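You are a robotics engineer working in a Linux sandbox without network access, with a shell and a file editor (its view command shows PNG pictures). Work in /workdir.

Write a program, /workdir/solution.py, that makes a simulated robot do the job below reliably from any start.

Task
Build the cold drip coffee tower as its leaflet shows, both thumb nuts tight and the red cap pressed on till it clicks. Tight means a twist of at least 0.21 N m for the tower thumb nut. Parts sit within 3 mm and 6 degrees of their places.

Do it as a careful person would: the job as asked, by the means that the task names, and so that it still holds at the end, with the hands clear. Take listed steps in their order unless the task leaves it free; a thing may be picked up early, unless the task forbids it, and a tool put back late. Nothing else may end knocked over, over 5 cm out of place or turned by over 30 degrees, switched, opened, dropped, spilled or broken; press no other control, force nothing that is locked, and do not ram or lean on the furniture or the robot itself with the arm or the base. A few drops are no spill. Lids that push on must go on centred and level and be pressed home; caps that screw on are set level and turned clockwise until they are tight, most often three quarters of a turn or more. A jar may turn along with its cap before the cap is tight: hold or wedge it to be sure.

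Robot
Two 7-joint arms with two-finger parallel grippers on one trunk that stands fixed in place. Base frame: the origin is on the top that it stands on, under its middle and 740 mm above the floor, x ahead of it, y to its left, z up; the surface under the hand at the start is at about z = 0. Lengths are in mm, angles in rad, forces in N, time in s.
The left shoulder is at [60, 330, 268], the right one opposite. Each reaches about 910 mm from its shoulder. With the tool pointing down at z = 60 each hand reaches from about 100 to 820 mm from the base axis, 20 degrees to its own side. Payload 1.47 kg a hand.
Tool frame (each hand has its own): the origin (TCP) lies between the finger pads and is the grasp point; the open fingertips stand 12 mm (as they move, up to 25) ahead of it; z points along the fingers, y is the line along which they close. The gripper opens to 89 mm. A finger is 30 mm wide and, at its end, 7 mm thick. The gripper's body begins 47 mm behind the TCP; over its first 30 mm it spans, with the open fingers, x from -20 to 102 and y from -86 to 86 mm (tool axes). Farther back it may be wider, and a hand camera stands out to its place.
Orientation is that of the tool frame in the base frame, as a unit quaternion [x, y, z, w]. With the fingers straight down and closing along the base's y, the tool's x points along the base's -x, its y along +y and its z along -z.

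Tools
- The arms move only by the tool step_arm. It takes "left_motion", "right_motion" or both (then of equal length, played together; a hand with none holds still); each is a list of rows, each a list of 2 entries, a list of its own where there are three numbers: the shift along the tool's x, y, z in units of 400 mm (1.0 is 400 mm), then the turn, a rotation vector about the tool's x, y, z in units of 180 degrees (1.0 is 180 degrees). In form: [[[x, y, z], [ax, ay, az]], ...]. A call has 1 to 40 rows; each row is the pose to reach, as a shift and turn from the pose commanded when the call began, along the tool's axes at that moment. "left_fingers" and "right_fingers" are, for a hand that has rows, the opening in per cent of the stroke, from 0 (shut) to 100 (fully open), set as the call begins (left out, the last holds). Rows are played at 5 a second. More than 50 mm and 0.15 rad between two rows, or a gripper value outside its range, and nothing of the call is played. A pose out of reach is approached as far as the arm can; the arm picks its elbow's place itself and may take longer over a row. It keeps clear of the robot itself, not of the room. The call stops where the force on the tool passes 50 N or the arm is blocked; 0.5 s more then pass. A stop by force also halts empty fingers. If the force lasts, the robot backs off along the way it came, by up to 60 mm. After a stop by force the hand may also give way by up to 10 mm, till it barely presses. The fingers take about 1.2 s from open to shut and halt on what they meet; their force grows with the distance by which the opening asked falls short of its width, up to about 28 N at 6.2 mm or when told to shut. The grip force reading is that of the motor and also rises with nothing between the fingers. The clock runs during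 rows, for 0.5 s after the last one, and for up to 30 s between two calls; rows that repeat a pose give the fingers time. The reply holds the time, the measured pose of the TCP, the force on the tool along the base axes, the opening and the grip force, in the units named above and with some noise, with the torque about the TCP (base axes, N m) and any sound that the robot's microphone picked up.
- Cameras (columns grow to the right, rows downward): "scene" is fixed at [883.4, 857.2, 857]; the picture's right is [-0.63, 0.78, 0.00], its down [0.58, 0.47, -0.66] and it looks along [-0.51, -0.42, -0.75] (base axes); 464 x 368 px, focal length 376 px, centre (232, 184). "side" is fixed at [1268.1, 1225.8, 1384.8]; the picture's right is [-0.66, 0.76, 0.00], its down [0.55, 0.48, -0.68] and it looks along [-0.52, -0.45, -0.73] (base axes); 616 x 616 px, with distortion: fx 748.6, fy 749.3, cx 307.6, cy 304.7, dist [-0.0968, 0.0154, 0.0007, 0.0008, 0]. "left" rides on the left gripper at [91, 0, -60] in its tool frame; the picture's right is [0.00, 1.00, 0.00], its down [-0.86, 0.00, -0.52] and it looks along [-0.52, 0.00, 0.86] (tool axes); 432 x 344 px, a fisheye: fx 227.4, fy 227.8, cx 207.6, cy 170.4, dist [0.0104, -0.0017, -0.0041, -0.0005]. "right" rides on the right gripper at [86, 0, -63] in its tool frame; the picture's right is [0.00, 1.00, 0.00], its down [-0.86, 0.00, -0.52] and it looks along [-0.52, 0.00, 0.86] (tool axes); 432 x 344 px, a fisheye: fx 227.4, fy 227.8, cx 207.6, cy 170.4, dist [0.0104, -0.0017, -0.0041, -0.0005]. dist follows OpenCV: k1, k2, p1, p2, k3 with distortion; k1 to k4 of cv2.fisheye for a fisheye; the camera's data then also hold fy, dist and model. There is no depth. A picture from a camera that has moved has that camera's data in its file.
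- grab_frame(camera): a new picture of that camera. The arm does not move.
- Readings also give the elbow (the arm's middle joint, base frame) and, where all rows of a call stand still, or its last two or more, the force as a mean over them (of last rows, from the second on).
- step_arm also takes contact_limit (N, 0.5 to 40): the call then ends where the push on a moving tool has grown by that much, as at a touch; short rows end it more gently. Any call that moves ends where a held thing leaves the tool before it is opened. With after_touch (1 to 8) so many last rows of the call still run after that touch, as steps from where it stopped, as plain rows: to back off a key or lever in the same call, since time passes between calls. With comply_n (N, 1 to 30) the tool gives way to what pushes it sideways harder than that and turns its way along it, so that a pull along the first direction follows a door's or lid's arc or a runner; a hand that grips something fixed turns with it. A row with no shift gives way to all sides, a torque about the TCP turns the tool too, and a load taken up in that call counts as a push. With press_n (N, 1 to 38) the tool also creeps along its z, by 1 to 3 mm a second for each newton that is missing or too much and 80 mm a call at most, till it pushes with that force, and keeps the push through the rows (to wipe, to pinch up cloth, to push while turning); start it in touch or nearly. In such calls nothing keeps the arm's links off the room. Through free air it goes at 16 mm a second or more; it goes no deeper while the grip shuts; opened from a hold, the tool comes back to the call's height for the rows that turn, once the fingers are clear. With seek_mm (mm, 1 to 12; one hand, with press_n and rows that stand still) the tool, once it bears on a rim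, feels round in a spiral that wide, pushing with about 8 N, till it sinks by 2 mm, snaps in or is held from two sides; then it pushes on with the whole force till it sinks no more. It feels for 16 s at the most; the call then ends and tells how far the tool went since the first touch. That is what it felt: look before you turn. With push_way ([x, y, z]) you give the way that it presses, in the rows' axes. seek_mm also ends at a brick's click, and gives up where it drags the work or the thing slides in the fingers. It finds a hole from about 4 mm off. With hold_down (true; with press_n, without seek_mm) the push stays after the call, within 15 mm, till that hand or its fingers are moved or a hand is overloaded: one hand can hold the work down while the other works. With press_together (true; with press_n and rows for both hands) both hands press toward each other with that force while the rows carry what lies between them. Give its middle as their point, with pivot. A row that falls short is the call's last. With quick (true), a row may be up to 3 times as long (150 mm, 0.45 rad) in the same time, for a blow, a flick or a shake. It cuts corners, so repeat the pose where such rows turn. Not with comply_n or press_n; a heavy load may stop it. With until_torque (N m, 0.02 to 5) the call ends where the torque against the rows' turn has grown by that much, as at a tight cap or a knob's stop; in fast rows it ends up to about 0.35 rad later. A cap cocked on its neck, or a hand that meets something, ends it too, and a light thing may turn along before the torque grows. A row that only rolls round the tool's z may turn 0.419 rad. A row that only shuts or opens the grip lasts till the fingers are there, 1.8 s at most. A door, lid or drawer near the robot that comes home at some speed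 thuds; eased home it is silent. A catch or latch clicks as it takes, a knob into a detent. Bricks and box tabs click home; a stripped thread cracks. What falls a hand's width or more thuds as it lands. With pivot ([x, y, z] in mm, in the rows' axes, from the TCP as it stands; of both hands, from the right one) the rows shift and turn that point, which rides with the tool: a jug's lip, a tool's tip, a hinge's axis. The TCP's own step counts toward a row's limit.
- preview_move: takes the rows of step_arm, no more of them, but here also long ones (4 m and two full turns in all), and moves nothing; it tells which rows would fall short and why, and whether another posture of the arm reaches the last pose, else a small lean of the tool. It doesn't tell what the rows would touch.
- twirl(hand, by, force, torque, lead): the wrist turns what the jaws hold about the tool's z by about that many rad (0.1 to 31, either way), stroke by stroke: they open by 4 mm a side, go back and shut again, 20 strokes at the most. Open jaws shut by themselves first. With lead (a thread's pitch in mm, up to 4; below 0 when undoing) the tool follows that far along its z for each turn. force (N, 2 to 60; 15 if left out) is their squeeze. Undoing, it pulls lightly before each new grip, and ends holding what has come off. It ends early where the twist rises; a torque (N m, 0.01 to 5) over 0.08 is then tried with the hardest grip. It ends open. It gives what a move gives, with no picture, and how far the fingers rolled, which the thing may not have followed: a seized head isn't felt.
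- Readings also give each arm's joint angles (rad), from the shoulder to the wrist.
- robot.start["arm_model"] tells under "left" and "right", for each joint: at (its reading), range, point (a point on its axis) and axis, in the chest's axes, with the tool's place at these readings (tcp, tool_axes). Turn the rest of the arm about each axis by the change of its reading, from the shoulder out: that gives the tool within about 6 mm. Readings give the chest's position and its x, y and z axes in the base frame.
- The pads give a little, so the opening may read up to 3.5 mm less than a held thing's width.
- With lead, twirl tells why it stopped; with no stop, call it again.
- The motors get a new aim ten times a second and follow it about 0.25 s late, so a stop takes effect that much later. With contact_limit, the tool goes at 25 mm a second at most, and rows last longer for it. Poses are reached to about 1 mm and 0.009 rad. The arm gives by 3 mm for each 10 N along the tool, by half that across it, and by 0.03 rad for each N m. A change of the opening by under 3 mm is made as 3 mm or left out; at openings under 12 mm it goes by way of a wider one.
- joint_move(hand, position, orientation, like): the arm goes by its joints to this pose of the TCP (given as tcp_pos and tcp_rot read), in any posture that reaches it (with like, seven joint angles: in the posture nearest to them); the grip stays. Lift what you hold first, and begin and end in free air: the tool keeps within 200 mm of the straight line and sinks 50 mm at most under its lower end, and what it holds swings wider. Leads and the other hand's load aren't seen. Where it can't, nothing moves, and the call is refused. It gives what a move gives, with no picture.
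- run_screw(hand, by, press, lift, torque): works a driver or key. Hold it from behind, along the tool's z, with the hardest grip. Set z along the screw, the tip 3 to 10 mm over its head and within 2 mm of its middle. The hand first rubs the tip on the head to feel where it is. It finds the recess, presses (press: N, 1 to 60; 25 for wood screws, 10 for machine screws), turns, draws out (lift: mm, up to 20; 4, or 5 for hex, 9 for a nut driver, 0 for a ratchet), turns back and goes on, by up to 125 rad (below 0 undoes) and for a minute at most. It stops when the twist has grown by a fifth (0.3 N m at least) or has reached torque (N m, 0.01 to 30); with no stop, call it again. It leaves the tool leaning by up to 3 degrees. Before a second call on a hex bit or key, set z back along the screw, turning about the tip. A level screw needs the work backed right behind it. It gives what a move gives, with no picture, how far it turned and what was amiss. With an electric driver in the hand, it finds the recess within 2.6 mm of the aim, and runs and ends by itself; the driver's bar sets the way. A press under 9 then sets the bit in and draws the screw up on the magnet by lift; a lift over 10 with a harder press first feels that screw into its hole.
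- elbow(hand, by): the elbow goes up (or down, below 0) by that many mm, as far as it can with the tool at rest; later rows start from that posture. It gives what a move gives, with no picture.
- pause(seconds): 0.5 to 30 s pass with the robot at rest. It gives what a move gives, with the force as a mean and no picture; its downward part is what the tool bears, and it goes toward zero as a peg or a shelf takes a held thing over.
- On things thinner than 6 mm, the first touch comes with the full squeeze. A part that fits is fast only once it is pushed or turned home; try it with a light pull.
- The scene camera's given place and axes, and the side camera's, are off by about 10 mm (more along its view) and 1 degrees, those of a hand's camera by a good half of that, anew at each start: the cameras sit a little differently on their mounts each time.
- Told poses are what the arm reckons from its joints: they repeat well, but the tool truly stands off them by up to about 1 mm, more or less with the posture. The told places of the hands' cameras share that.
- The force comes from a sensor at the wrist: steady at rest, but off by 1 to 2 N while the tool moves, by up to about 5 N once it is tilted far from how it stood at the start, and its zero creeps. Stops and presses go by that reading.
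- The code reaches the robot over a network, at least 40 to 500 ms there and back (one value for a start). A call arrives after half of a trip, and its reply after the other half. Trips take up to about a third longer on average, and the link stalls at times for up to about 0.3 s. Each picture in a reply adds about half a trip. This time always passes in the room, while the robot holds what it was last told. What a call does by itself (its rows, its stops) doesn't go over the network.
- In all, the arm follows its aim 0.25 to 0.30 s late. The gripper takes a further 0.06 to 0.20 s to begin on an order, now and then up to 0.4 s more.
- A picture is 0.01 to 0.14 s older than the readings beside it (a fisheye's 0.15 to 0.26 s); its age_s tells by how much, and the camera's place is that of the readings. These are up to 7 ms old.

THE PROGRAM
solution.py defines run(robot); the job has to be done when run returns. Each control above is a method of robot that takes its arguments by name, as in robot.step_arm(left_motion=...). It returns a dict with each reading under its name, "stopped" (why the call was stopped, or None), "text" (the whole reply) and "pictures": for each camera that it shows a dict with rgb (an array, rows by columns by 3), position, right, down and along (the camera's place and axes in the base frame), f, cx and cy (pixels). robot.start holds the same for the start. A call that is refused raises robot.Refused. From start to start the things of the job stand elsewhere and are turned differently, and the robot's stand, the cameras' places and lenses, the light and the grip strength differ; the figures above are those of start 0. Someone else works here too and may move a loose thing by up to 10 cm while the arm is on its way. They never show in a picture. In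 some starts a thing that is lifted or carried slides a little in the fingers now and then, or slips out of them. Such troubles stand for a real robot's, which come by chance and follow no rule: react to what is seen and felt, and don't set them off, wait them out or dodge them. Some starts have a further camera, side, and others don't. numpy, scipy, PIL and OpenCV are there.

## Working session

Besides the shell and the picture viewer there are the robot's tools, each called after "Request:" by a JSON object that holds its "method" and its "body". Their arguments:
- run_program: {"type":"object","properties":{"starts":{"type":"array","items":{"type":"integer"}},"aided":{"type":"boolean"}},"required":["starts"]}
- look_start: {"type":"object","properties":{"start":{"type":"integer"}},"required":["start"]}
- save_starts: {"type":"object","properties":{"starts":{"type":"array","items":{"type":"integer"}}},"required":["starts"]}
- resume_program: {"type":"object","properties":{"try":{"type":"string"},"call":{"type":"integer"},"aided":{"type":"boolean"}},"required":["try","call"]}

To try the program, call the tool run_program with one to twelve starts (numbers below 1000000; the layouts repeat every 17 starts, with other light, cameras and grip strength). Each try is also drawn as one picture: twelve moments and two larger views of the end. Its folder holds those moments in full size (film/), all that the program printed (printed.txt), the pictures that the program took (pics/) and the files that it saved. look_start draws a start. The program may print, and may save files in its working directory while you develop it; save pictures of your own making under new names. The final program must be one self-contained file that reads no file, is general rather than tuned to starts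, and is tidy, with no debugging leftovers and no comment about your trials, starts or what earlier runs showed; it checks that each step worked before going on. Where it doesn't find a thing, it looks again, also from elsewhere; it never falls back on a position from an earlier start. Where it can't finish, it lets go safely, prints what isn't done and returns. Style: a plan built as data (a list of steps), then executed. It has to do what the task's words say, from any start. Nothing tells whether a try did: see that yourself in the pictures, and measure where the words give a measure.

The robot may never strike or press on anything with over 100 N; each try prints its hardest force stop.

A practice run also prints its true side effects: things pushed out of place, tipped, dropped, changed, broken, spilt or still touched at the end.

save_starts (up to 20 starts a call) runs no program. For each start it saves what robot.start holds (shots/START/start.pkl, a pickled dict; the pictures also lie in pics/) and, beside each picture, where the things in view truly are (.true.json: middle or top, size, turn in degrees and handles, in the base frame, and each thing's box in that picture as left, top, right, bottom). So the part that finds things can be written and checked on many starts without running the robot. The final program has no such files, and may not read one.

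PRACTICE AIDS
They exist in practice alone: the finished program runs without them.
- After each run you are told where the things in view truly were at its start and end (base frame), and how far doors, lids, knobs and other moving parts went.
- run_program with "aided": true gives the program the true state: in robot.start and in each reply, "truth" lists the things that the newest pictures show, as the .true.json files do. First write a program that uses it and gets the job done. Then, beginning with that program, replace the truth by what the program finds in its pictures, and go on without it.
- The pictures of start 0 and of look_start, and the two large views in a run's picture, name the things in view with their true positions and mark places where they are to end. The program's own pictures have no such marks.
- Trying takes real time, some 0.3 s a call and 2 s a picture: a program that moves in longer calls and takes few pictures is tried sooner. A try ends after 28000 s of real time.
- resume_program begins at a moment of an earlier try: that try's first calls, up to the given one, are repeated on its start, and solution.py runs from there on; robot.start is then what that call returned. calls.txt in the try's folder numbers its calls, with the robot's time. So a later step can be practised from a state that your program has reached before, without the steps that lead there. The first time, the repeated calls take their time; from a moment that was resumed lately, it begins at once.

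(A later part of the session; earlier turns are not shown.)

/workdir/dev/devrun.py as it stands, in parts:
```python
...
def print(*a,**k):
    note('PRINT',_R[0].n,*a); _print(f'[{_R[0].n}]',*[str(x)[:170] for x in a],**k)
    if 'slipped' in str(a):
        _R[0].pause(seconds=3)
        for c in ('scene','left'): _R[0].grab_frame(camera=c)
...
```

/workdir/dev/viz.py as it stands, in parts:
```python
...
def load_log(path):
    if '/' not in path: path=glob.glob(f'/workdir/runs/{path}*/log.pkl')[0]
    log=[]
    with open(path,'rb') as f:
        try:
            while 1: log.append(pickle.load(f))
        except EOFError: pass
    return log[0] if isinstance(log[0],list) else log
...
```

```bash
cd /workdir/dev/src; cat 70_build.py; cat ../rec.py ../devrun.py ../mk.py
```

```text
# ---------------------------------------------------------------- handling the parts

@dataclass(frozen=True)
class Grip:
    width: float
    tips: float       # height of the fingertips over the part's foot


GRIPS = {
    "carafe": Grip(58, 26), "shelf": Grip(16.5, 2), "cup": Grip(48.4, 33), "sieve": Grip(11.2, 53.5),
    "spreader": Grip(52, 4), "sleeve": Grip(22, 48), "nut": Grip(30, 4), "jar": Grip(58.4, 36),
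    "valve": Grip(7.8, 60), "lid": Grip(58, 7.5), "cap": Grip(21.4, 2.5),
}
YAWS = np.radians(np.arange(0, 360, 15))
PITCHES = (0, 0.25, -0.25, 0.5, -0.5)
SEARCH = [radius * heading(2 * np.pi * k / count) for radius, count in ((1.2, 6), (2.3, 10)) for k in range(count)]
ROOM_TO_TAKE, ROOM_TO_LEAVE = 18.0, 8.0
HOVER = 18.0
STRAINED = 1.8
UNLIKENESS = np.float32([0.1, 0, 0.4, 0, 0.5, 0.1, 0.08])


@dataclass(frozen=True)
class Grasp:
    """The tool's pose in a part's axes (standing for all the part's likenesses) and the width between the fingers."""
    tool: Pose
    width: float

    def opening(self, room):
        return min(self.width + room, WIDEST)


def grasp_at(tips, axes, width):
    return Grasp(Pose(tips, axes) @ Pose(-fingertip(width) * UP), width)


def leaning_grasp(tips, yaw, pitch, width):
    """A grasp across a part's axis; where the fingers have to stay high for their lean, their lower half grips."""
    axes, least = fingers_down(yaw, pitch), 2 + 15 * abs(np.sin(pitch))
    aside = 6 * np.sign(axes[2, 0]) * (least > tips + 4)
    return grasp_at(max(tips, least) * UP + aside * heading(yaw), axes, width)


def grasps(kind):
    """The grasps with which a part can be fitted into the tower."""
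    grip = GRIPS[kind]
    if kind == "shelf":
        return [grasp_at(28.6 * heading(at) + grip.tips * UP, fingers_down(at + side * np.pi / 2), grip.width)
                for at, side in ((np.radians(80), 1), (np.radians(100), -1))]
    return [leaning_grasp(grip.tips, 0, pitch, grip.width) for pitch in PITCHES]


def passing_grasps(kind):
    """Further grasps, good enough to take a part to a better place on the table."""
    grip = GRIPS[kind]
    if kind == "shelf":
        return [leaning_grasp(grip.tips, yaw, pitch, 74) for pitch in PITCHES for yaw in (0, 0.7, -0.7)]
    return [leaning_grasp(grip.tips, 0, pitch, grip.width) for pitch in (-0.8, 0.8)]


def likenesses(kind, pose):
    """The poses that a part cannot be told apart in."""
    return [pose @ upright(0, 0, 0, yaw) for yaw in ((0, np.pi) if kind == "shelf" else YAWS)]


def height_of(thing):
    return thing.pose(np.vstack(pieces(thing.kind)))[:, 2].max()


@dataclass(frozen=True)
class Errand:
    """One arm's way of taking a part from its origin to a place, with its postures over both."""
    arm: Arm
    grasp: Grasp
    origin: Pose
    above: np.ndarray
    place: Pose
    hover: np.ndarray


class Hands:
    """Picks parts up, sets them down and fits them together."""

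    def __init__(self, bench, scout):
        self.bench, self.scout = bench, scout

    def ways_to(self, arm, part, pose, grasp, room):
        """Approaches to a grasp on a part at a pose; their numbers are those of its likenesses."""
        opening = grasp.opening(room)
        return self.bench.approaches(arm, [likeness @ grasp.tool for likeness in likenesses(part.kind, pose)],
                                     hand_balls(opening), laden_balls(opening, part, grasp.tool.inv()), [part])

    def errand(self, part, arm, grasp, origin, starts, place, ends, height):
        """Joins one of the approaches to a part's origin with one of those to its place; None if none can be joined."""
        if not starts or not ends:
            return None
        hand = laden_balls(grasp.width, part, grasp.tool.inv())
        firsts, lasts = (np.float32([way.bottom for way in ways]) for ways in (starts, ends))
        costs = np.add.outer([way.cost + 0.03 * np.abs(way.top - arm.q) @ JOINT_COST for way in starts], [way.cost for way in ends])
        costs += np.abs(firsts[:, None] - lasts) @ UNLIKENESS
        for _ in range(6):
            i, j = np.unravel_index(costs.argmin(), costs.shape)
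            start, end = starts[i], ends[j]
            likeness = likenesses(part.kind, place)[end.number]
            hover = arm.chain.follow(end.top, stepped([arm.chain.pose(end.top), (likeness @ grasp.tool).raised(height)], 30))
            if len(hover) and self.bench.haul(arm, start.bottom, hover[-1], height + 4, hand, part):
                return Errand(arm, grasp, likenesses(part.kind, origin)[start.number], start.top, likeness, hover[-1])
            costs += 2 * np.outer(*(np.exp(-np.abs(rows - rows[k]) @ JOINT_COST) for rows, k in ((firsts, i), (lasts, j))))
        return None

    def choices(self, part, pose, options, room):
        """The arms and grasps with which a part can be handled at a pose, with their approaches; strained ones last."""
        strained = []
        for grasp in options:
            for arm in self.bench.handiest(pose.p):
                ways = self.ways_to(arm, part, pose, grasp, room)
                if ways and ways[0].cost < STRAINED + 8 / room:
                    yield arm, grasp, ways
                elif ways:
                    strained.append((arm, grasp, ways))
        yield from sorted(strained, key=lambda choice: choice[2][0].cost)

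    def delivery(self, part, origin, place, height, placers):
        """The errand of the first of the placers that can take a part from an origin, or None."""
        errands = (self.errand(part, arm, grasp, origin, self.ways_to(arm, part, origin, grasp, ROOM_TO_TAKE), place, ends, height)
                   for arm, grasp, ends in placers)
        return next(filter(None, errands), None)

    def removal(self, part, spot, pickers):
        """The errand of the first of the pickers that can take a part to a spot of the table, or None."""
        errands = (self.errand(part, arm, grasp, part.pose, starts, spot, self.ways_to(arm, part, spot, grasp, ROOM_TO_LEAVE), HOVER)
                   for arm, grasp, starts in pickers)
        return next(filter(None, errands), None)

    def free_spots(self, part, arms):
        """Bare places of the table, those that are easiest for these arms first."""
        bench = self.bench
        spots = np.array([(x, y, 0.0) for x in range(-100, 800, 50) for y in range(-600, 900, 50)])
        radius = np.linalg.norm(np.vstack(pieces(part.kind))[:, :2], axis=1).max()
        clutter = np.array(bench.clutter([part]))
        clutter[:, 7] = 0
        room = np.minimum(bench.floor_space(spots) - 40, distances(spots, clutter).min(1)) - radius
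        strain = sum((arm.reach(spots) - 420) ** 2 for arm in arms) / 100 ** 2
        order = np.argsort(strain + 150 / np.maximum(room, 1) + np.linalg.norm(spots - part.pose.p, axis=1) / 150)
        return [upright(*spots[k], yaw) for k in order[room[order] > 20][:12]
                for yaw in ((0, np.pi / 2) if part.kind == "shelf" else (0,))]

    def fetch(self, part, place, height):
        """Brings a part to so high over its place; if no grasp suits both ends, by way of a free spot."""
        options = grasps(part.kind)
        placers, again = itertools.tee(self.choices(part, place, options, ROOM_TO_LEAVE))
        errand = self.delivery(part, part.pose, place, height, placers)
        if not errand:
            placers = list(again)[:2]
            pickers = list(itertools.islice(self.choices(part, part.pose, options + passing_grasps(part.kind), ROOM_TO_TAKE), 2))
            if not placers or not pickers:
                raise Trouble(f"no arm can {'take' if placers else 'set'} the {part.kind} there")
            for spot in self.free_spots(part, [pickers[0][0], placers[0][0]]):
                errand = self.delivery(part, spot, place, height, placers)
                passing = errand and self.removal(part, spot, pickers)
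                if passing:
                    self.take(part, passing)
                    self.set_down(passing.arm, passing.place)
                    break
            else:
                raise Trouble(f"there is no room to pass the {part.kind} on")
        self.take(part, errand)
        return errand

    def take(self, part, errand):
        """Picks a part up and carries it to over its place."""
        bench, arm, grasp = self.bench, errand.arm, errand.grasp
        part.pose = errand.origin
        bench.travel(arm, errand.above)
        arm.fingers(grasp.opening(ROOM_TO_TAKE))
        self.confirm(arm, part)
        tips = (part.pose @ grasp.tool)(fingertip(grasp.width) * UP)
        arm.move((part.pose @ grasp.tool).raised(max(height_of(part) - tips[2], 0) + 15), step=20, rest=2)
        self.confirm(arm, part)
        arm.move(part.pose @ grasp.tool, step=5, contact_limit=8)
        arm.fingers(0)
        if abs(arm.opening + 0.8 - grasp.width) > 3:
            raise Trouble(f"the fingers shut to {arm.opening:.0f} mm on the {part.kind}")
        fit([(arm.look(), part)], {part: standing(part, 3)}, bench.things)
        arm.grip(part)
        arm.move(arm.aim.raised(20), step=8)
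        self.carry(arm, errand.place, errand.hover)

    def confirm(self, arm, part):
        """Makes sure from above that a part is where it was, and measures it."""
        view, before = arm.look(), part.pose
        self.scout.take_stock([view], part.pose.p, 200, part)
        if part not in self.bench.loose:
            raise Trouble(f"the {part.kind} is not where it was")
        fit([(view, part)], {part: standing(part, 10)}, self.bench.things, (6, 4, 2.5, 1.5, 1.5))
        if np.linalg.norm(part.pose.p - before.p) > 12:
            raise Trouble(f"the {part.kind} has moved")

    def carry(self, arm, place, last):
        drop = (arm.chain.pose(last) @ arm.hold).p[2] - place.p[2] + 4
        haul = self.bench.haul(arm, arm.q, last, drop, arm.hand(), arm.load)
        if not haul:
            arm.shunned.append(last)
            raise Trouble(f"there is no free way for the {arm.load.kind}")
        before, swivel, after = haul
        arm.tour(before)
        arm.swing(swivel)
        arm.tour(after)

    def set_down(self, arm, spot):
        """Sets the held part on the table right under it."""
        part = arm.load
        self.sight_load(arm, arm.look())
        arm.glide((spot @ arm.hold.inv()).raised(-5), step=1.5, contact_limit=4)
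        self.let_go(arm)
        part.pose = spot

    def put_away(self, arm):
        """Takes the held part to a free spot and leaves it there."""
        part = arm.load
        self.bench.rise(arm)
        for spot in self.free_spots(part, [arm]):
            errand = self.removal(part, spot, [(arm, Grasp(arm.hold.inv(), arm.opening), [Approach(0, 0, arm.q, arm.q)])])
            if errand:
                self.carry(arm, errand.place, errand.hover)
                return self.set_down(arm, errand.place)
        raise Trouble(f"there is no room to put the {part.kind} down")

    def let_go(self, arm):
        arm.load = None
        arm.fingers(min(arm.opening + 1 + ROOM_TO_LEAVE, WIDEST))
        arm.move(arm.aim.raised(25), step=10, rest=2)

    def sight_load(self, arm, view):
        """Measures how the held part sits in the fingers, where it may have slid down."""
        part, others = arm.load, [thing for thing in self.bench.things if thing is not arm.load]
        trials = []
        for slid in (0, 2.5, 5, 7.5, 10):
            trial = Thing(part.kind, (arm.tool @ arm.hold).raised(-slid))
            spread = np.array([0.8, 0.8, 1.5 if slid else 0.1, 0.02, 0.02, 0.03 * (part.kind == "shelf")])
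            trials.append((agreement(fit([(view, trial)], {trial: spread}, others)) + 0.05 * (not slid), trial.pose))
        score, part.pose = max(trials, key=lambda trial: trial[0])
        arm.hold = arm.tool.inv() @ part.pose
        return score

    def place_of(self, step, mate=None):
        """Where a step's part belongs: on the base's axis or a post, or in line with what takes it."""
        base = self.bench.base.pose
        under = mate.pose if mate else base
        return upright(*under([step.x, 0, 0])[:2], step.seat, under.yaw if step.mate == "posts" else base.yaw)

    def sight(self, arm, step):
        """Measures the held part and its place in one picture, so that the camera's errors cancel."""
        bench, view = self.bench, arm.look()
        self.scout.follow_tower(view)
        if step.mate == "posts":
            mate = Thing("posts", bench.base.pose)
        else:
            mate = [part for part in bench.tower if part.kind == step.mate][-1]
        if mate is not bench.base:
            fit([(view, mate)], {mate: np.array([1, 1, 0.2, 0, 0, 0.005 * (mate.kind == "posts")])}, bench.things[1:], (2.5, 1.5, 1.5))
        self.sight_load(arm, view)
        return self.place_of(step, mate)

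    def seat(self, arm, step, likeness):
        """Lowers the held part into its place, feeling round for the way in wherever it comes to rest too high."""
        twist, ledges = self.place_of(step).inv() @ likeness, np.subtract(step.ledges, step.seat)
        place = self.sight(arm, step) @ upright(0, 0, 0, twist.yaw)
        arm.move((place @ arm.hold.inv()).raised(ledges[0] + 4), step=3, rest=2)
        place = self.sight(arm, step) @ upright(0, 0, 0, twist.yaw)
        goal = place @ arm.hold.inv()
        arm.move(goal.raised(ledges[0] + 2), step=3)
        untried, offset, rim = list(SEARCH), np.zeros(3), ledges[0]
        for _ in range(2 * len(SEARCH)):
            height = self.lower(arm, goal.shifted(offset), ledges)
            if height < min(0.4 * ledges[-1], 8):
                return place
            if height < rim - 5.5:
                untried, rim = [offset + each for each in SEARCH], height
            arm.glide(goal.shifted(offset).raised(height + 1.5), step=2)
            if len(SEARCH) - len(untried) == 6:
                self.sight_load(arm, arm.look())
                goal, height = place @ arm.hold.inv(), (arm.tool @ arm.hold).p[2] - step.seat - 1.5
                if height < ledges[-1] - 1:
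                    arm.glide(goal.raised(height + 1.5), step=1, contact_limit=4)
                    self.lower(arm, goal, ledges)
                    return place
            if not untried:
                break
            push = arm.read("contact_force") * [1, 1, 0]
            lead = offset + 1.2 * unit(push) if np.linalg.norm(push) > 1.5 else np.mean(untried, 0)
            offset = untried.pop(np.linalg.norm(untried - lead, axis=1).argmin())
            arm.glide(goal.shifted(offset).raised(height + 1.5), step=1, contact_limit=4)
        raise Trouble(f"the {arm.load.kind} does not go in")

    def lower(self, arm, goal, ledges):
        """Goes down toward the goal till something is met, slowly where that may be; gives the height left."""
        slow = [(ledge + 4, ledge - 5) for ledge in ledges] + [(7, -3)]
        heights = [arm.aim.p[2] - goal.p[2]]
        while heights[-1] > -3:
            heights.append(heights[-1] - (1.4 if any(high + 3 > heights[-1] > low for high, low in slow) else 4))
        for first in range(1, len(heights), 38):
            if arm.glide_through([goal.raised(height) for height in heights[first:first + 38]], contact_limit=4):
                break
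        return arm.tool.p[2] - goal.p[2]


import pickle, time as _time
REPLAY=None
class Rec:
    """development recorder; with REPLAY=(run folder, call) it feeds the logged replies first"""
    def __init__(s, robot):
        s._r=robot; s.Refused=robot.Refused; s.old=[]; s.start=robot.start
        if REPLAY:
            log=[]
            with open(f'/workdir/runs/{REPLAY[0]}/log.pkl','rb') as f:
                while len(log)<=REPLAY[1]: log.append(pickle.load(f))
            s.start=log[0][2]; s.old=log[1:]
        s.log=[]; s.f=open('log.pkl','wb'); s.add(('start',{},s.start))
    def add(s,e): s.log.append((e[0],None,{'truth':e[2].get('truth',[])})); pickle.dump(e,s.f); s.f.flush()
    def __getattr__(s,name):
        f=getattr(s._r,name)
        def g(**kw):
            if s.old:
                n,k,r=s.old.pop(0)
                assert n==name,(n,name,len(s.log))
                if not s.old: print('---- live from here',flush=True)
            else:
                try: r=f(**kw)
                except s.Refused as e: r={'refused':str(e)}
            s.add((name,kw,r))
            if 'refused' in r: raise s.Refused(r['refused'])
            return r
        return g
    @property
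    def n(s): return len(s.log)-1
np.set_printoptions(precision=1, suppress=True, linewidth=200)
_run=run; _carry=Builder.carry_out; STOP=None; SKIP=set(); _R=[None]; _B=[None]
def note(*a): open('notes.txt','a').write(' '.join(map(str,a))+'\n')
_KEY={'base':'base','carafe':'carafe','shelf':'shelf','cup':'cup','sieve':'sieve','spreader':'spreader','sleeve':'sleeve','nut':'nut','jar':'water jar','valve':'drip valve','lid':'lid','cap':'cap'}
def true_of(kind,p):
    for n,k,r in _R[0].log[::-1]:
        if n=='grab_frame':
            T=[t for t in r.get('truth',[]) if t['name'].endswith(_KEY[kind])]
            if not T: return '(no truth)'
            t=min(T,key=lambda t:np.linalg.norm(np.r_[t['centre'][:2],t['foot_top_z'][0]]-p)); return f"err {p-np.r_[t['centre'][:2],t['foot_top_z'][0]]} true z {t['foot_top_z'][0]} tilt {t['tilt']}"
def _dump(tag,**k):
    B=_B[0].bench; P=lambda p:None if p is None else (p.p,p.R)
    with open('looks.pkl','ab') as f: pickle.dump(dict(tag=tag,n=_R[0].n,tower=[(t.kind,P(t.pose)) for t in B.tower],loose=[(t.kind,P(t.pose)) for t in B.loose],furniture=[(t.kind,P(t.pose)) for t in B.furniture],top=B.top,room=B.room,missing=list(B.missing),arms=[dict(mount=P(a.mount.pose),paint=a.mount.paint,hold=P(a.hold),load=a.load and B.loose.index(a.load) if a.load in B.loose else None,rest=a.rest) for a in B.arms],**k),f)
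def _wrap(cls,name,say):
    f=getattr(cls,name)
    def g(self,*a,**k):
        if name in('inspect','sight_load','confirm','sight'): _dump(name)
        r=f(self,*a,**k); note('  ',_R[0].n,name,*say(self,r,*a)); return r
    setattr(cls,name,g)
_wrap(Builder,'inspect',lambda s,r,arm,part,*a:(part.kind,round(float(r[0]),2),'seen-thought',r[1].p-part.pose.p,true_of(part.kind,r[1].p)))
_wrap(Hands,'sight_load',lambda s,r,arm,*a:(round(float(r),2),'hold',arm.hold.p,'tilt',round(np.degrees(arm.load.pose.tilt),1),true_of(arm.load.kind,arm.load.pose.p)))
_wrap(Hands,'confirm',lambda s,r,arm,part:(arm.side,true_of(part.kind,part.pose.p)))
_wrap(Hands,'sight',lambda s,r,arm,step:('place-base',r.p-s.place_of(step).p,'base',true_of('base',s.bench.base.pose.p)))
_wrap(Hands,'lower',lambda s,r,arm,*a:(round(float(r),1),'F',arm.read('contact_force')))
_wrap(Scout,'follow_tower',lambda s,r,v:(round(float(r),2),))
_wrap(Hands,'carry',lambda s,r,arm,*a:(arm.side,np.round(arm.q,1)))
def _co(self,step):
    R=self.bench.link.robot; _B[0]=self
    if STOP and str(step).startswith(STOP): raise Trouble('dev stop')
    note(f'== {R.n} {self.bench.link.reading["time_s"]:.0f}s {step}'); _dump('step',step=str(step))
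    if step.kind in SKIP: return
    try: return _carry(self,step)
    except Trouble as e:
        print('GAVE UP',step,e)
        if step.kind in('shelf','sleeve') : raise
        SKIP.update({'cup':['sieve','spreader'],'jar':['valve','lid','cap'],'valve':['cap'],'cap':['cap']}.get(step.kind,[]))
        if step.kind=='nut' and step.action=='set': SKIP.add('nut')
        self.empty_hands()
Builder.carry_out=_co
_print=print
def print(*a,**k):
    note('PRINT',_R[0].n,*a); _print(f'[{_R[0].n}]',*[str(x)[:170] for x in a],**k)
    if 'slipped' in str(a):
        _R[0].pause(seconds=3)
        for c in ('scene','left'): _R[0].grab_frame(camera=c)
def run(robot):
    _R[0]=Rec(robot)
    _run(_R[0])
"""solution.py = src parts + dev additions"""
import sys,glob
src=''.join(open(f).read() for f in sorted(glob.glob('/workdir/dev/src/*.py')))
for f in sys.argv[1:]: src+='\n\n'+(f if '=' in f else open('/workdir/dev/'+f).read())
open('/workdir/solution.py','w').write(src)
compile(src,'s','exec')
```

```bash
cd /workdir; cat dev/lg.py dev/rp.py dev/S.py dev/mont.py; ls runs/ | tail -20; ls runs/023_start136; tail -60 runs/023_start146/notes.txt
```

```text
"""lg.py run from to : compact call log"""
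from viz import *
log=load_log(sys.argv[1]); a=int(sys.argv[2]) if len(sys.argv)>2 else 0; b=int(sys.argv[3]) if len(sys.argv)>3 else len(log)
np.set_printoptions(precision=1,suppress=True)
side='left'
for k,(n,kw,r) in enumerate(log):
    side=kw.get('hand') or ([h for h in HANDS if h+'_motion' in kw] or [side])[0]
    if not a<=k<=b: continue
    if 'refused' in r: print(k,n,'REFUSED',r['refused']); continue
    if n=='grab_frame': print(k,'pic',kw['camera']); continue
    if n=='start': continue
    o={x:(round(float(v),1) if np.isscalar(v) and not isinstance(v,str) else v) for x,v in kw.items() if 'motion' not in x and x not in('position','orientation','like','hand')}
    ex=''
    if n=='joint_move': ex=f"like {np.round(kw['like'],2).tolist()} got {r[side+'_joint angles']}"
    if n=='step_arm': m=kw[side+'_motion']; ex=f"{len(m)}x {np.array(m[-1][0])*400}"
    print(k,f"{r['time_s']:.0f}s",n[:5],side[0],ex,*[f'{x.replace(side+"_","")}={v}' for x,v in o.items()],'|',r[side+'_tcp_pos'],'F',r[side+'_contact_force'],'o',r[side+'_opening'],(r['stopped'] or '').replace('the force on the tool changed by as much as was asked','CONTACT').split('; the comm')[0],r.get('heard',''),*[x for x in r if 'leant' in x],np.round(r[side+'_joint angles'],2).tolist() if len(sys.argv)>4 and n!='joint_move' else '')
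"""offline replay of a log through the current program, as long as the calls' names agree"""
from viz import *
class Done(Exception): pass
class Replay:
    class Refused(Exception): pass
    def __init__(s,run,upto=None):
        s.log=load_log(run); s.start=s.log[0][2]; s.n=0; s.upto=upto or len(s.log)-1
    def __getattr__(s,name):
        def g(**kw):
            if s.n>=s.upto: raise Done()
            s.n+=1; n,k,r=s.log[s.n]
            if n!=name: raise Done(f'diverged at {s.n}: {n} vs {name}')
            if 'refused' in r: raise s.Refused(r['refused'])
            return r
        return g
def replay(run,upto=None):
    R=Replay(run,upto); b=Builder(R)
    try:
        b.scout.survey()
        for st in PLAN: b.carry_out(st)
    except Done as e: print('replay ended',R.n,e)
    except Trouble as e: print('trouble',R.n,e)
    return b,R
"""loads the source parts as one module"""
import glob,sys,types,os
src=''.join(open(f).read() for f in sorted(glob.glob('/workdir/dev/src/*.py')))
if open('/workdir/dev/sol.py').read()!=src:
    tmp=f'/workdir/dev/sol.{os.getpid()}'; open(tmp,'w').write(src); os.replace(tmp,'/workdir/dev/sol.py')
sys.path.insert(0,'/workdir/dev')
from sol import *
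import sol, pickle
np.set_printoptions(precision=2, suppress=True, linewidth=200)
def start(i): return pickle.load(open(f'/workdir/shots/{i}/start.pkl','rb'))
def chains(s): 
    ch=Pose(np.array(s['chest position']),np.eye(3))
    return {h:Chain(s['arm_model'][h],ch) for h in HANDS}
import cv2, numpy as np, sys
def mont(files, out='/workdir/v/a.png', cols=4, s=1.0, flip=False, crop=None, gamma=1.0):
    ims=[]
    for f in files:
        im=cv2.imread(f) if isinstance(f,str) else f
        if flip: im=im[::-1,::-1]
        if crop: im=im[crop[1]:crop[3],crop[0]:crop[2]]
        if gamma!=1: im=(255*(im/255.)**gamma).astype(np.uint8)
        im=cv2.resize(im,None,fx=s,fy=s,interpolation=cv2.INTER_CUBIC)
        if isinstance(f,str): cv2.putText(im,f.split('/')[-1][:-4],(4,14),0,0.5,(0,255,255),1)
        ims.append(im)
    h=max(i.shape[0] for i in ims); w=max(i.shape[1] for i in ims)
    ims=[np.pad(i,((0,h-i.shape[0]),(0,w-i.shape[1]),(0,0))) for i in ims]
    while len(ims)%cols: ims.append(np.zeros_like(ims[0]))
    cv2.imwrite(out,np.vstack([np.hstack(ims[k:k+cols]) for k in range(0,len(ims),cols)]))
018_start114
018_start115
018_start116
018_start117
018_start118
019_start119
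020_start119
020_start120
020_start122
021_start118
022_start118
023_start136
023_start138
023_start142
023_start143
023_start144
023_start146
023_start149
023_start150
023_start152
calls.txt
film
film.png
log.pkl
looks.pkl
notes.txt
pics
printed.txt
solution.py
== 452 1042s set the valve
   457 confirm right err [-0.  -0.4 -0.1] true z 0.0 tilt 0
   459 confirm right err [-0.6 -0.4 -0.1] true z 0.0 tilt 0
   465 carry right [ 1.  -0.4  0.2  2.1  0.1  1.5  1.5]
   467 follow_tower 0.72
   467 sight_load 0.62 hold [-0.8 -0.  85. ] tilt 0.6 err [-0.7 -0.1 -0.1] true z 264.0 tilt 0
   467 sight place-base [0.2 1.3 0. ] base err [ 1.1  0.1 -0.2] true z 0.0 tilt 0
   469 follow_tower 0.72
   469 sight_load 0.62 hold [-0.8 -0.  85. ] tilt 0.1 err [0.1 0.1 0.4] true z 250.0 tilt 1
   469 sight place-base [0.1 1.4 0. ] base err [ 1.1 -0.  -0.1] true z 0.0 tilt 0
   471 lower 0.4 F [-0.3  0.8  0.6]
   474 follow_tower 0.72
   474 inspect valve 0.51 seen-thought [ 0.1 -0.2 -0.6] err [-0.3  0.7 -1.6] true z 182.0 tilt 0
== 474 1083s set the lid
   489 confirm left err [ 0.8  0.5 -0.2] true z 0.0 tilt 0
   491 confirm left err [ 0.6  0.7 -0.3] true z 0.0 tilt 0
   498 carry left [ 2.3  0.6 -1.7  1.7 -2.6 -1.5  2.1]
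   500 follow_tower 0.5
   500 sight_load 0.66 hold [-0.1 -0.  29.3] tilt 0.4 err [ 0.3  0.1 -0.4] true z 287.0 tilt 0
   500 sight place-base [1.3 2.  0. ] base err [-0.2 -0.5 -0.3] true z 0.0 tilt 0
   502 follow_tower 0.55
   502 sight_load 0.68 hold [-0.1 -0.  29.4] tilt 0.2 err [ 0.1 -0.5  0.2] true z 273.0 tilt 0
   502 sight place-base [1.1 2.3 0. ] base err [ 0.2 -0.7 -0.4] true z 0.0 tilt 0
   504 lower 0.4 F [-0.3 -0.2  0.4]
   507 follow_tower 0.52
   507 inspect lid 0.77 seen-thought [ 0.3  0.1 -0.1] err [ 0.3 -0.6 -1.1] true z 240.0 tilt 0
== 507 1140s set the cap
   517 confirm left err [-0.3  0.4 -0. ] true z 0.0 tilt 0
   519 confirm left err [-0.4  0.2 -0.2] true z 0.0 tilt 0
   525 carry left [ 0.5 -0.5  0.6  2.2  0.3  1.4  1.6]
   527 follow_tower 0.61
   527 sight_load 0.44 hold [-1.   0.1 28.4] tilt 0.1 err [-0.1 -0.8 -0.8] true z 287.0 tilt 0
   527 sight place-base [0.1 1.5 0. ] base err [ 0.2  0.3 -0.3] true z 0.0 tilt 0
   529 follow_tower 0.63
   529 sight_load 0.52 hold [-1.1  0.1 28.5] tilt 0.3 err [ 0.  -0.9 -1.2] true z 274.0 tilt 0
   529 sight place-base [-0.1  1.6  0. ] base err [ 0.9  0.7 -0.4] true z 0.0 tilt 0
   531 lower -1.0 F [ 0.1 -0.2  1. ]
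   534 follow_tower 0.62
   534 inspect cap 0.67 seen-thought [ 0.3 -0.2 -1.5] err [-0.2 -1.1 -1.5] true z 263.0 tilt 0
== 534 1187s press the cap
   544 follow_tower 0.55
   544 inspect cap 0.65 seen-thought [ 1.2 -1.  -2. ] err [-0.2 -1.1 -1.9] true z 263.0 tilt 0
PRINT 551 press the cap: the right hand did not get where it was sent (out of reach)
   556 follow_tower 0.6
   556 inspect cap 0.61 seen-thought [ 2.1  0.2 -2.1] err [-0.1 -0.8 -0.9] true z 262.0 tilt 0
PRINT 563 press the cap: the right hand did not get where it was sent (out of reach)
   568 follow_tower 0.69
   568 inspect cap 0.6 seen-thought [ 1.7  1.1 -1.3] err [-0.9  0.1 -0. ] true z 262.0 tilt 0
PRINT 575 press the cap: the right hand did not get where it was sent (out of reach)
   580 follow_tower 0.72
   580 inspect cap 0.67 seen-thought [ 0.1 -0.2 -3.2] err [-1.4 -0.5 -2. ] true z 262.0 tilt 0
PRINT 587 press the cap: the right hand did not get where it was sent (out of reach)
   592 follow_tower 0.7
   592 inspect cap 0.69 seen-thought [-0.1  0.8 -2.6] err [-0.7  0.2 -1.4] true z 262.0 tilt 0
PRINT 599 press the cap: the right hand did not get where it was sent (out of reach)
   604 follow_tower 0.72
   604 inspect cap 0.68 seen-thought [-0.3  0.9 -2.3] err [-0.9 -0.  -1.2] true z 262.0 tilt 0
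PRINT 611 press the cap: the right hand did not get where it was sent (out of reach)
PRINT 611 GAVE UP press the cap gave up after 6 tries
PRINT 616 The tower is built.
```

```bash
cd /workdir; cat dev/fake.py dev/par.sh; cat runs/023_start146/printed.txt | tail -60 | cut -c1-330
```

```text
"""kinematic stand-in for the robot: checks planning on the recorded layouts"""
from S import *
import time
class Refused(Exception): pass
class Fake:
    Refused=Refused
    def __init__(s,i):
        s.start=start(i); s.ch=chains(s.start); s.q={h:np.array(s.start[h+'_joint angles']) for h in HANDS}; s.open={h:88.8 for h in HANDS}; s.t=0; s.worst=(99,''); s.jm=0; s.n=0
    def reply(s,stopped=None,text=''):
        r={'stopped':stopped,'text':text,'time_s':s.t}; s.n+=1
        for h in HANDS:
            p=s.ch[h].pose(s.q[h]); r|={h+'_tcp_pos':p.p,h+'_tcp_rot':Rotation.from_matrix(p.R).as_quat(),h+'_joint angles':s.q[h],h+'_opening':s.open[h],h+'_contact_force':np.zeros(3),h+'_gripper_force':0,h+'_moment':np.zeros(3)}
        return r
    def step_arm(s,**k):
        h=[h for h in HANDS if h+'_motion' in k][0]; p0=s.ch[h].pose(s.q[h]); rows=k[h+'_motion']; assert len(rows)<=40; assert np.linalg.norm(np.diff([[0,0,0]]+[r[0] for r in rows],axis=0),axis=1).max()*400<50
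        Q=s.ch[h].follow(s.q[h],[p0@Pose(400*np.array(a),turn(np.pi*np.array(b))) for a,b in rows]); s.t+=.2*len(rows)+.8
        if len(Q)<len(rows) or s.ch[h].slack(Q).min()<-.06:
            a,b=rows[-1]; Q,_=s.ch[h].solve(p0@Pose(400*np.array(a),turn(np.pi*np.array(b)))); s.odd=getattr(s,'odd',0)+1
            if not len(Q): return s.reply('out of reach')
            Q=Q[[np.argmin(np.abs(Q-s.q[h]).sum(1))]]
        s.q[h]=Q[-1]
        if h+'_fingers' in k: s.open[h]=max(k[h+'_fingers']*.888,s.width if k[h+'_fingers']==0 else 0)
        return s.reply(text='click')
    def joint_move(s,hand,like,**k): s.q[hand]=np.array(like); s.jm+=1; s.t+=2; return s.reply()
    def pause(s,seconds): s.t+=seconds; return s.reply()
    def twirl(s,**k): s.t+=150; return s.reply('the twist at the wrist rose')
def world(i,seed=None):
    d=pickle.load(open(f'/workdir/dev/lay/{i}.pkl','rb')); T=[Thing(k,upright(*p[:2],0,y)) for k,p,y in d['things']]
    return d['table'],Thing('leaflet',upright(*d['leaflet'][0][:2],0,d['leaflet'][1])),T
def simulate(i,seed=None,verbose=False):
    F=Fake(i); b=Builder(F); B=b.bench; (cx,cy,w,h,a),leaf,T=world(i); notes=[]
    for arm in B.arms[::-1]:
        arm.look=lambda:None; assert len(b.scout.look_round(arm,SURVEY_SPOTS[arm.side],420,4))==4; arm.rest=arm.q
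    B.top=block(cx,cy,0,0,half=(w,h),yaw=a); B.room=[block(*upright(cx,cy,0,a)([0,h+1000-WALL_TRIM,0])[:2],0,2000,half=(3000,1000),yaw=a)]; B.furniture=[leaf]
    B.tower=[t for t in T if t.kind=='base']; B.loose=[t for t in T if t.kind!='base']
    if seed is not None:
        R=np.random.default_rng(seed)
        for t in B.tower+B.loose:
            for _ in range(200):
                old=t.pose; t.pose=upright(*(old.p[:2]+R.normal(size=2)*(20 if t.kind=='base' else 40)),0,R.uniform(-3.2,3.2)); bl=thing_balls(t); P=np.column_stack([t.pose(bl[:,:3]),bl[:,3]])
                if gaps([P],[x for u in B.things if u is not t for x in thing_blocks(u)])[0]>22 and (B.floor_space(P[:,:3]*[1,1,0])-P[:,3]).min()>(25 if t.kind!='base' else 40): break
                t.pose=old
    for arm in B.arms[::-1]: B.park(arm)
    B.missing=[]
    H=b.hands; sol.fit=lambda *a,**k:[]; H.confirm=lambda *a:None; b.scout.follow_tower=lambda v:1; H.sight_load=lambda *a:1
    b.inspect=lambda arm,part,lows=0:(1,part.pose if part.kind!='nut' else upright(*part.pose.p[:2],196))
    H.lower=lambda arm,goal,level:(arm.move(goal),0)[1]
    take=H.take; carry=H.carry
    def tk(part,e): F.width=e.grasp.width; g=e.grasp.tool; notes.append(f"{'f'*int(e.above[5]<0)}{e.arm.side[0].upper()}{'' if abs(g.R[2,0])<.01 else f'{g.R[2,0]:+.1f}'}"); return take(part,e)
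    def cr(arm,*a):
        n=F.jm; carry(arm,*a)
        if F.jm>n: notes[-1]+=f's{F.jm-n}'
        if arm.q[5]<0: notes[-1]+='f'
    H.take=tk; H.carry=cr; out=[]; t0=time.time()
    for st in PLAN:
        notes.clear(); F.width=0
        try: getattr(b,st.action)(st); out.append(st.kind[:3]+':'+'>'.join(notes) if notes else st.action[:3])
        except Trouble as e:
            out.append(f'[[{st}: {e}]]')
            for arm in B.arms: arm.load=None; F.q[arm.side]=arm.rest; B.link.call('pause',seconds=0); arm.aim=arm.tool
            if st.action=='set':
                p=[p for p in B.loose if p.kind==st.kind][0]; B.loose.remove(p); p.pose=H.place_of(st); B.tower.append(p)
    print(i,seed,B.base.pose.p[:2].round(),' '.join(out),f'| sim {F.t:.0f}s {F.n} calls odd {getattr(F,"odd",0)} cpu {time.time()-t0:.0f}s',flush=True)
if __name__=='__main__':
    for a in sys.argv[1:]:
        a=int(a); simulate(a%17,a if a>16 else None)
#!/bin/bash
# par.sh script args... : splits the args over two processes
export OMP_NUM_THREADS=1 OPENBLAS_NUM_THREADS=1 OPENCV_FOR_THREADS_NUM=1
s=$1; shift; a=("$@"); [ ${#a[@]} = 0 ] && a=($(seq 0 16)); h=$(( (${#a[@]}+1)/2 ))
python $s ${a[@]:0:h} > /tmp/o1.txt 2>&1 &
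[ ${#a[@]} -gt 1 ] && python $s ${a[@]:h} > /tmp/o2.txt 2>&1 || : ; wait; cat /tmp/o1.txt; [ ${#a[@]} -gt 1 ] && cat /tmp/o2.txt
[275] set the shelf: there is no free way for the shelf
[328] set the nut on one post: the nut slipped out of the fingers
[551] press the cap: the right hand did not get where it was sent (out of reach)
[563] press the cap: the right hand did not get where it was sent (out of reach)
[575] press the cap: the right hand did not get where it was sent (out of reach)
[587] press the cap: the right hand did not get where it was sent (out of reach)
[599] press the cap: the right hand did not get where it was sent (out of reach)
[611] press the cap: the right hand did not get where it was sent (out of reach)
[611] GAVE UP press the cap gave up after 6 tries
[616] The tower is built.
```

```bash
cd /workdir/dev; cat viz.py | head -60; python - <<'E'
from viz import *
log=load_log('023_start146')
for n,k,r in log[::-1]:
    if n=='grab_frame':
        for t in r['truth']: print(t)
        break
E
ls ../runs/023_start146/pics | tail -5; ls ../runs/023_start146/film
```

```text
from S import *
import glob
from mont import mont
def show(edges,k=4,pad=10,box=None,gamma=0.75,label=''):
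    if not isinstance(edges,list): edges=[edges]
    v=edges[0].view; P=np.vstack([e.pixels() for e in edges])
    lo=np.maximum(P.min(0)-pad,0).astype(int); hi=np.minimum(P.max(0)+pad,v.size).astype(int)
    if box: k=min(box/(hi-lo))
    im=(255*(v.rgb[lo[1]:hi[1],lo[0]:hi[0],::-1]/255)**gamma).astype(np.uint8); im=cv2.resize(im,None,fx=k,fy=k,interpolation=cv2.INTER_CUBIC)
    for e in edges:
        for p,o in zip(e.pixels(),e.sorts): cv2.circle(im,tuple((((p-lo+.5)*k-.5)*16).astype(int)),16,[(255,0,255),(0,255,0),(0,0,255)][o],-1,cv2.LINE_AA,4)
    cv2.putText(im,label,(3,14),0,0.5,(0,255,255))
    return im
def truth_things(T):
    return [Thing(t['name'].split()[-1],upright(*t['centre'][:2],t['foot_top_z'][0],np.radians(t['yaw']))) for t in T if 'leaflet' not in t['name']]
def tool_of(r,h): return Pose(np.array(r[h+'_tcp_pos']),Rotation.from_quat(r[h+'_tcp_rot']).as_matrix())
def load_log(path):
    if '/' not in path: path=glob.glob(f'/workdir/runs/{path}*/log.pkl')[0]
    log=[]
    with open(path,'rb') as f:
        try:
            while 1: log.append(pickle.load(f))
        except EOFError: pass
    return log[0] if isinstance(log[0],list) else log
def log_views(path):
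    log=load_log(path); out=[]; last=None; s=log[0][2]; M={h:Mount(*[tool_of(s,h).inv()@told_pose(s['pictures'][h])]*2) for h in HANDS}
    for h in HANDS: M[h].home=M[h].pose
    for k,(n,kw,r) in enumerate(log):
        if 'left_tcp_pos' in r: last=r
        if n=='grab_frame' and kw['camera'] in HANDS:
            h=kw['camera']
            v=View(r['pictures'][h],M[h],tool_of(last,h),last[h+'_opening']); v.tool=v.pose; v.hand=h; v.truth=r.get('truth'); v.k=k; v.reading=last; out.append(v)
    return out,M,log
def survey(i):
    """views (hand + fixed) and true things of survey run i (0..16)"""
    n=102+i; V,M,log=log_views(glob.glob(f'/workdir/runs/01[78]_start{n}/log.pkl')[0])
    for nme,kw,r in log:
        if nme=='grab_frame' and kw['camera'] not in HANDS:
            p=r['pictures'][kw['camera']]; v=View(p,Mount(*[told_pose(p)]*2)); v.hand=kw['camera']; v.truth=r['truth']; V.append(v)
    T={}
    for nme,kw,r in log:
        for t in r.get('truth',[]): T.setdefault((t['name'],round(t['centre'][0]/25),round(t['centre'][1]/25)) if t['name'] in('tower shelf','brass post sleeve','tower thumb nut') else t['name'],t)
    U=[]
    for t in T.values():
        if not any(u['name']==t['name'] and np.linalg.norm(np.subtract(u['centre'],t['centre']))<10 for u in U): U.append(t)
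    leaf=[t for t in U if 'leaflet' in t['name']]
    return V,truth_things(U),(leaf[0] if leaf else None),log
{'name': 'drip tower base', 'centre': [195.0, 3.0, 106.0], 'size': [202.0, 112.0, 212.0], 'yaw': 174.0, 'tilt': 0, 'foot_top_z': [0.0, 212.0]}
{'name': 'amber carafe', 'centre': [195.0, 2.0, 53.0], 'size': [58.0, 58.0, 66.0], 'yaw': -41.0, 'tilt': 0, 'foot_top_z': [20.0, 86.0]}
{'name': 'tower shelf', 'centre': [196.0, 3.0, 190.0], 'size': [168.0, 74.0, 12.0], 'yaw': -5.0, 'tilt': 0, 'foot_top_z': [184.0, 196.0]}
{'name': 'white filter cup', 'centre': [196.0, 2.0, 119.0], 'size': [58.0, 58.0, 54.0], 'yaw': 29.0, 'tilt': 0, 'foot_top_z': [92.0, 146.0]}
{'name': 'black drip spreader', 'centre': [196.0, 2.0, 147.0], 'size': [52.0, 52.0, 15.0], 'yaw': 149.0, 'tilt': 0, 'foot_top_z': [140.0, 155.0]}
{'name': 'brass post sleeve', 'centre': [265.0, -4.0, 151.0], 'size': [22.0, 22.0, 66.0], 'yaw': -58.0, 'tilt': 0, 'foot_top_z': [118.0, 184.0]}
{'name': 'brass post sleeve', 'centre': [126.0, 10.0, 151.0], 'size': [22.0, 22.0, 66.0], 'yaw': 2.0, 'tilt': 0, 'foot_top_z': [118.0, 184.0]}
{'name': 'tower shelf', 'centre': [195.0, 2.0, 112.0], 'size': [168.0, 74.0, 12.0], 'yaw': 174.0, 'tilt': 0, 'foot_top_z': [106.0, 118.0]}
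{'name': 'clear water jar', 'centre': [197.0, 4.0, 212.0], 'size': [58.0, 58.0, 68.0], 'yaw': -136.0, 'tilt': 0, 'foot_top_z': [178.0, 246.0]}
{'name': 'drip valve', 'centre': [197.0, 5.0, 226.0], 'size': [28.0, 28.0, 88.0], 'yaw': -119.0, 'tilt': 0, 'foot_top_z': [182.0, 270.0]}
{'name': 'wooden jar lid', 'centre': [197.0, 5.0, 248.0], 'size': [58.0, 58.0, 16.0], 'yaw': 66.0, 'tilt': 0, 'foot_top_z': [240.0, 256.0]}
{'name': 'tower thumb nut', 'centre': [126.0, 9.0, 203.0], 'size': [30.0, 30.0, 15.0], 'yaw': -114.0, 'tilt': 0, 'foot_top_z': [196.0, 211.0]}
{'name': 'tower thumb nut', 'centre': [265.0, -4.0, 203.0], 'size': [30.0, 30.0, 15.0], 'yaw': 64.0, 'tilt': 0, 'foot_top_z': [196.0, 211.0]}
{'name': 'red valve cap', 'centre': [197.0, 5.0, 270.0], 'size': [22.0, 22.0, 16.0], 'yaw': 91.0, 'tilt': 0, 'foot_top_z': [262.0, 278.0]}
633_right.png
645_right.json
645_right.png
658_right.json
658_right.png
00_0s.png
01_37s.png
02_103s.png
03_147s.png
04_211s.png
05_293s.png
06_365s.png
07_505s.png
08_765s.png
09_1014s.png
10_1185s.png
11_1344s.png
```

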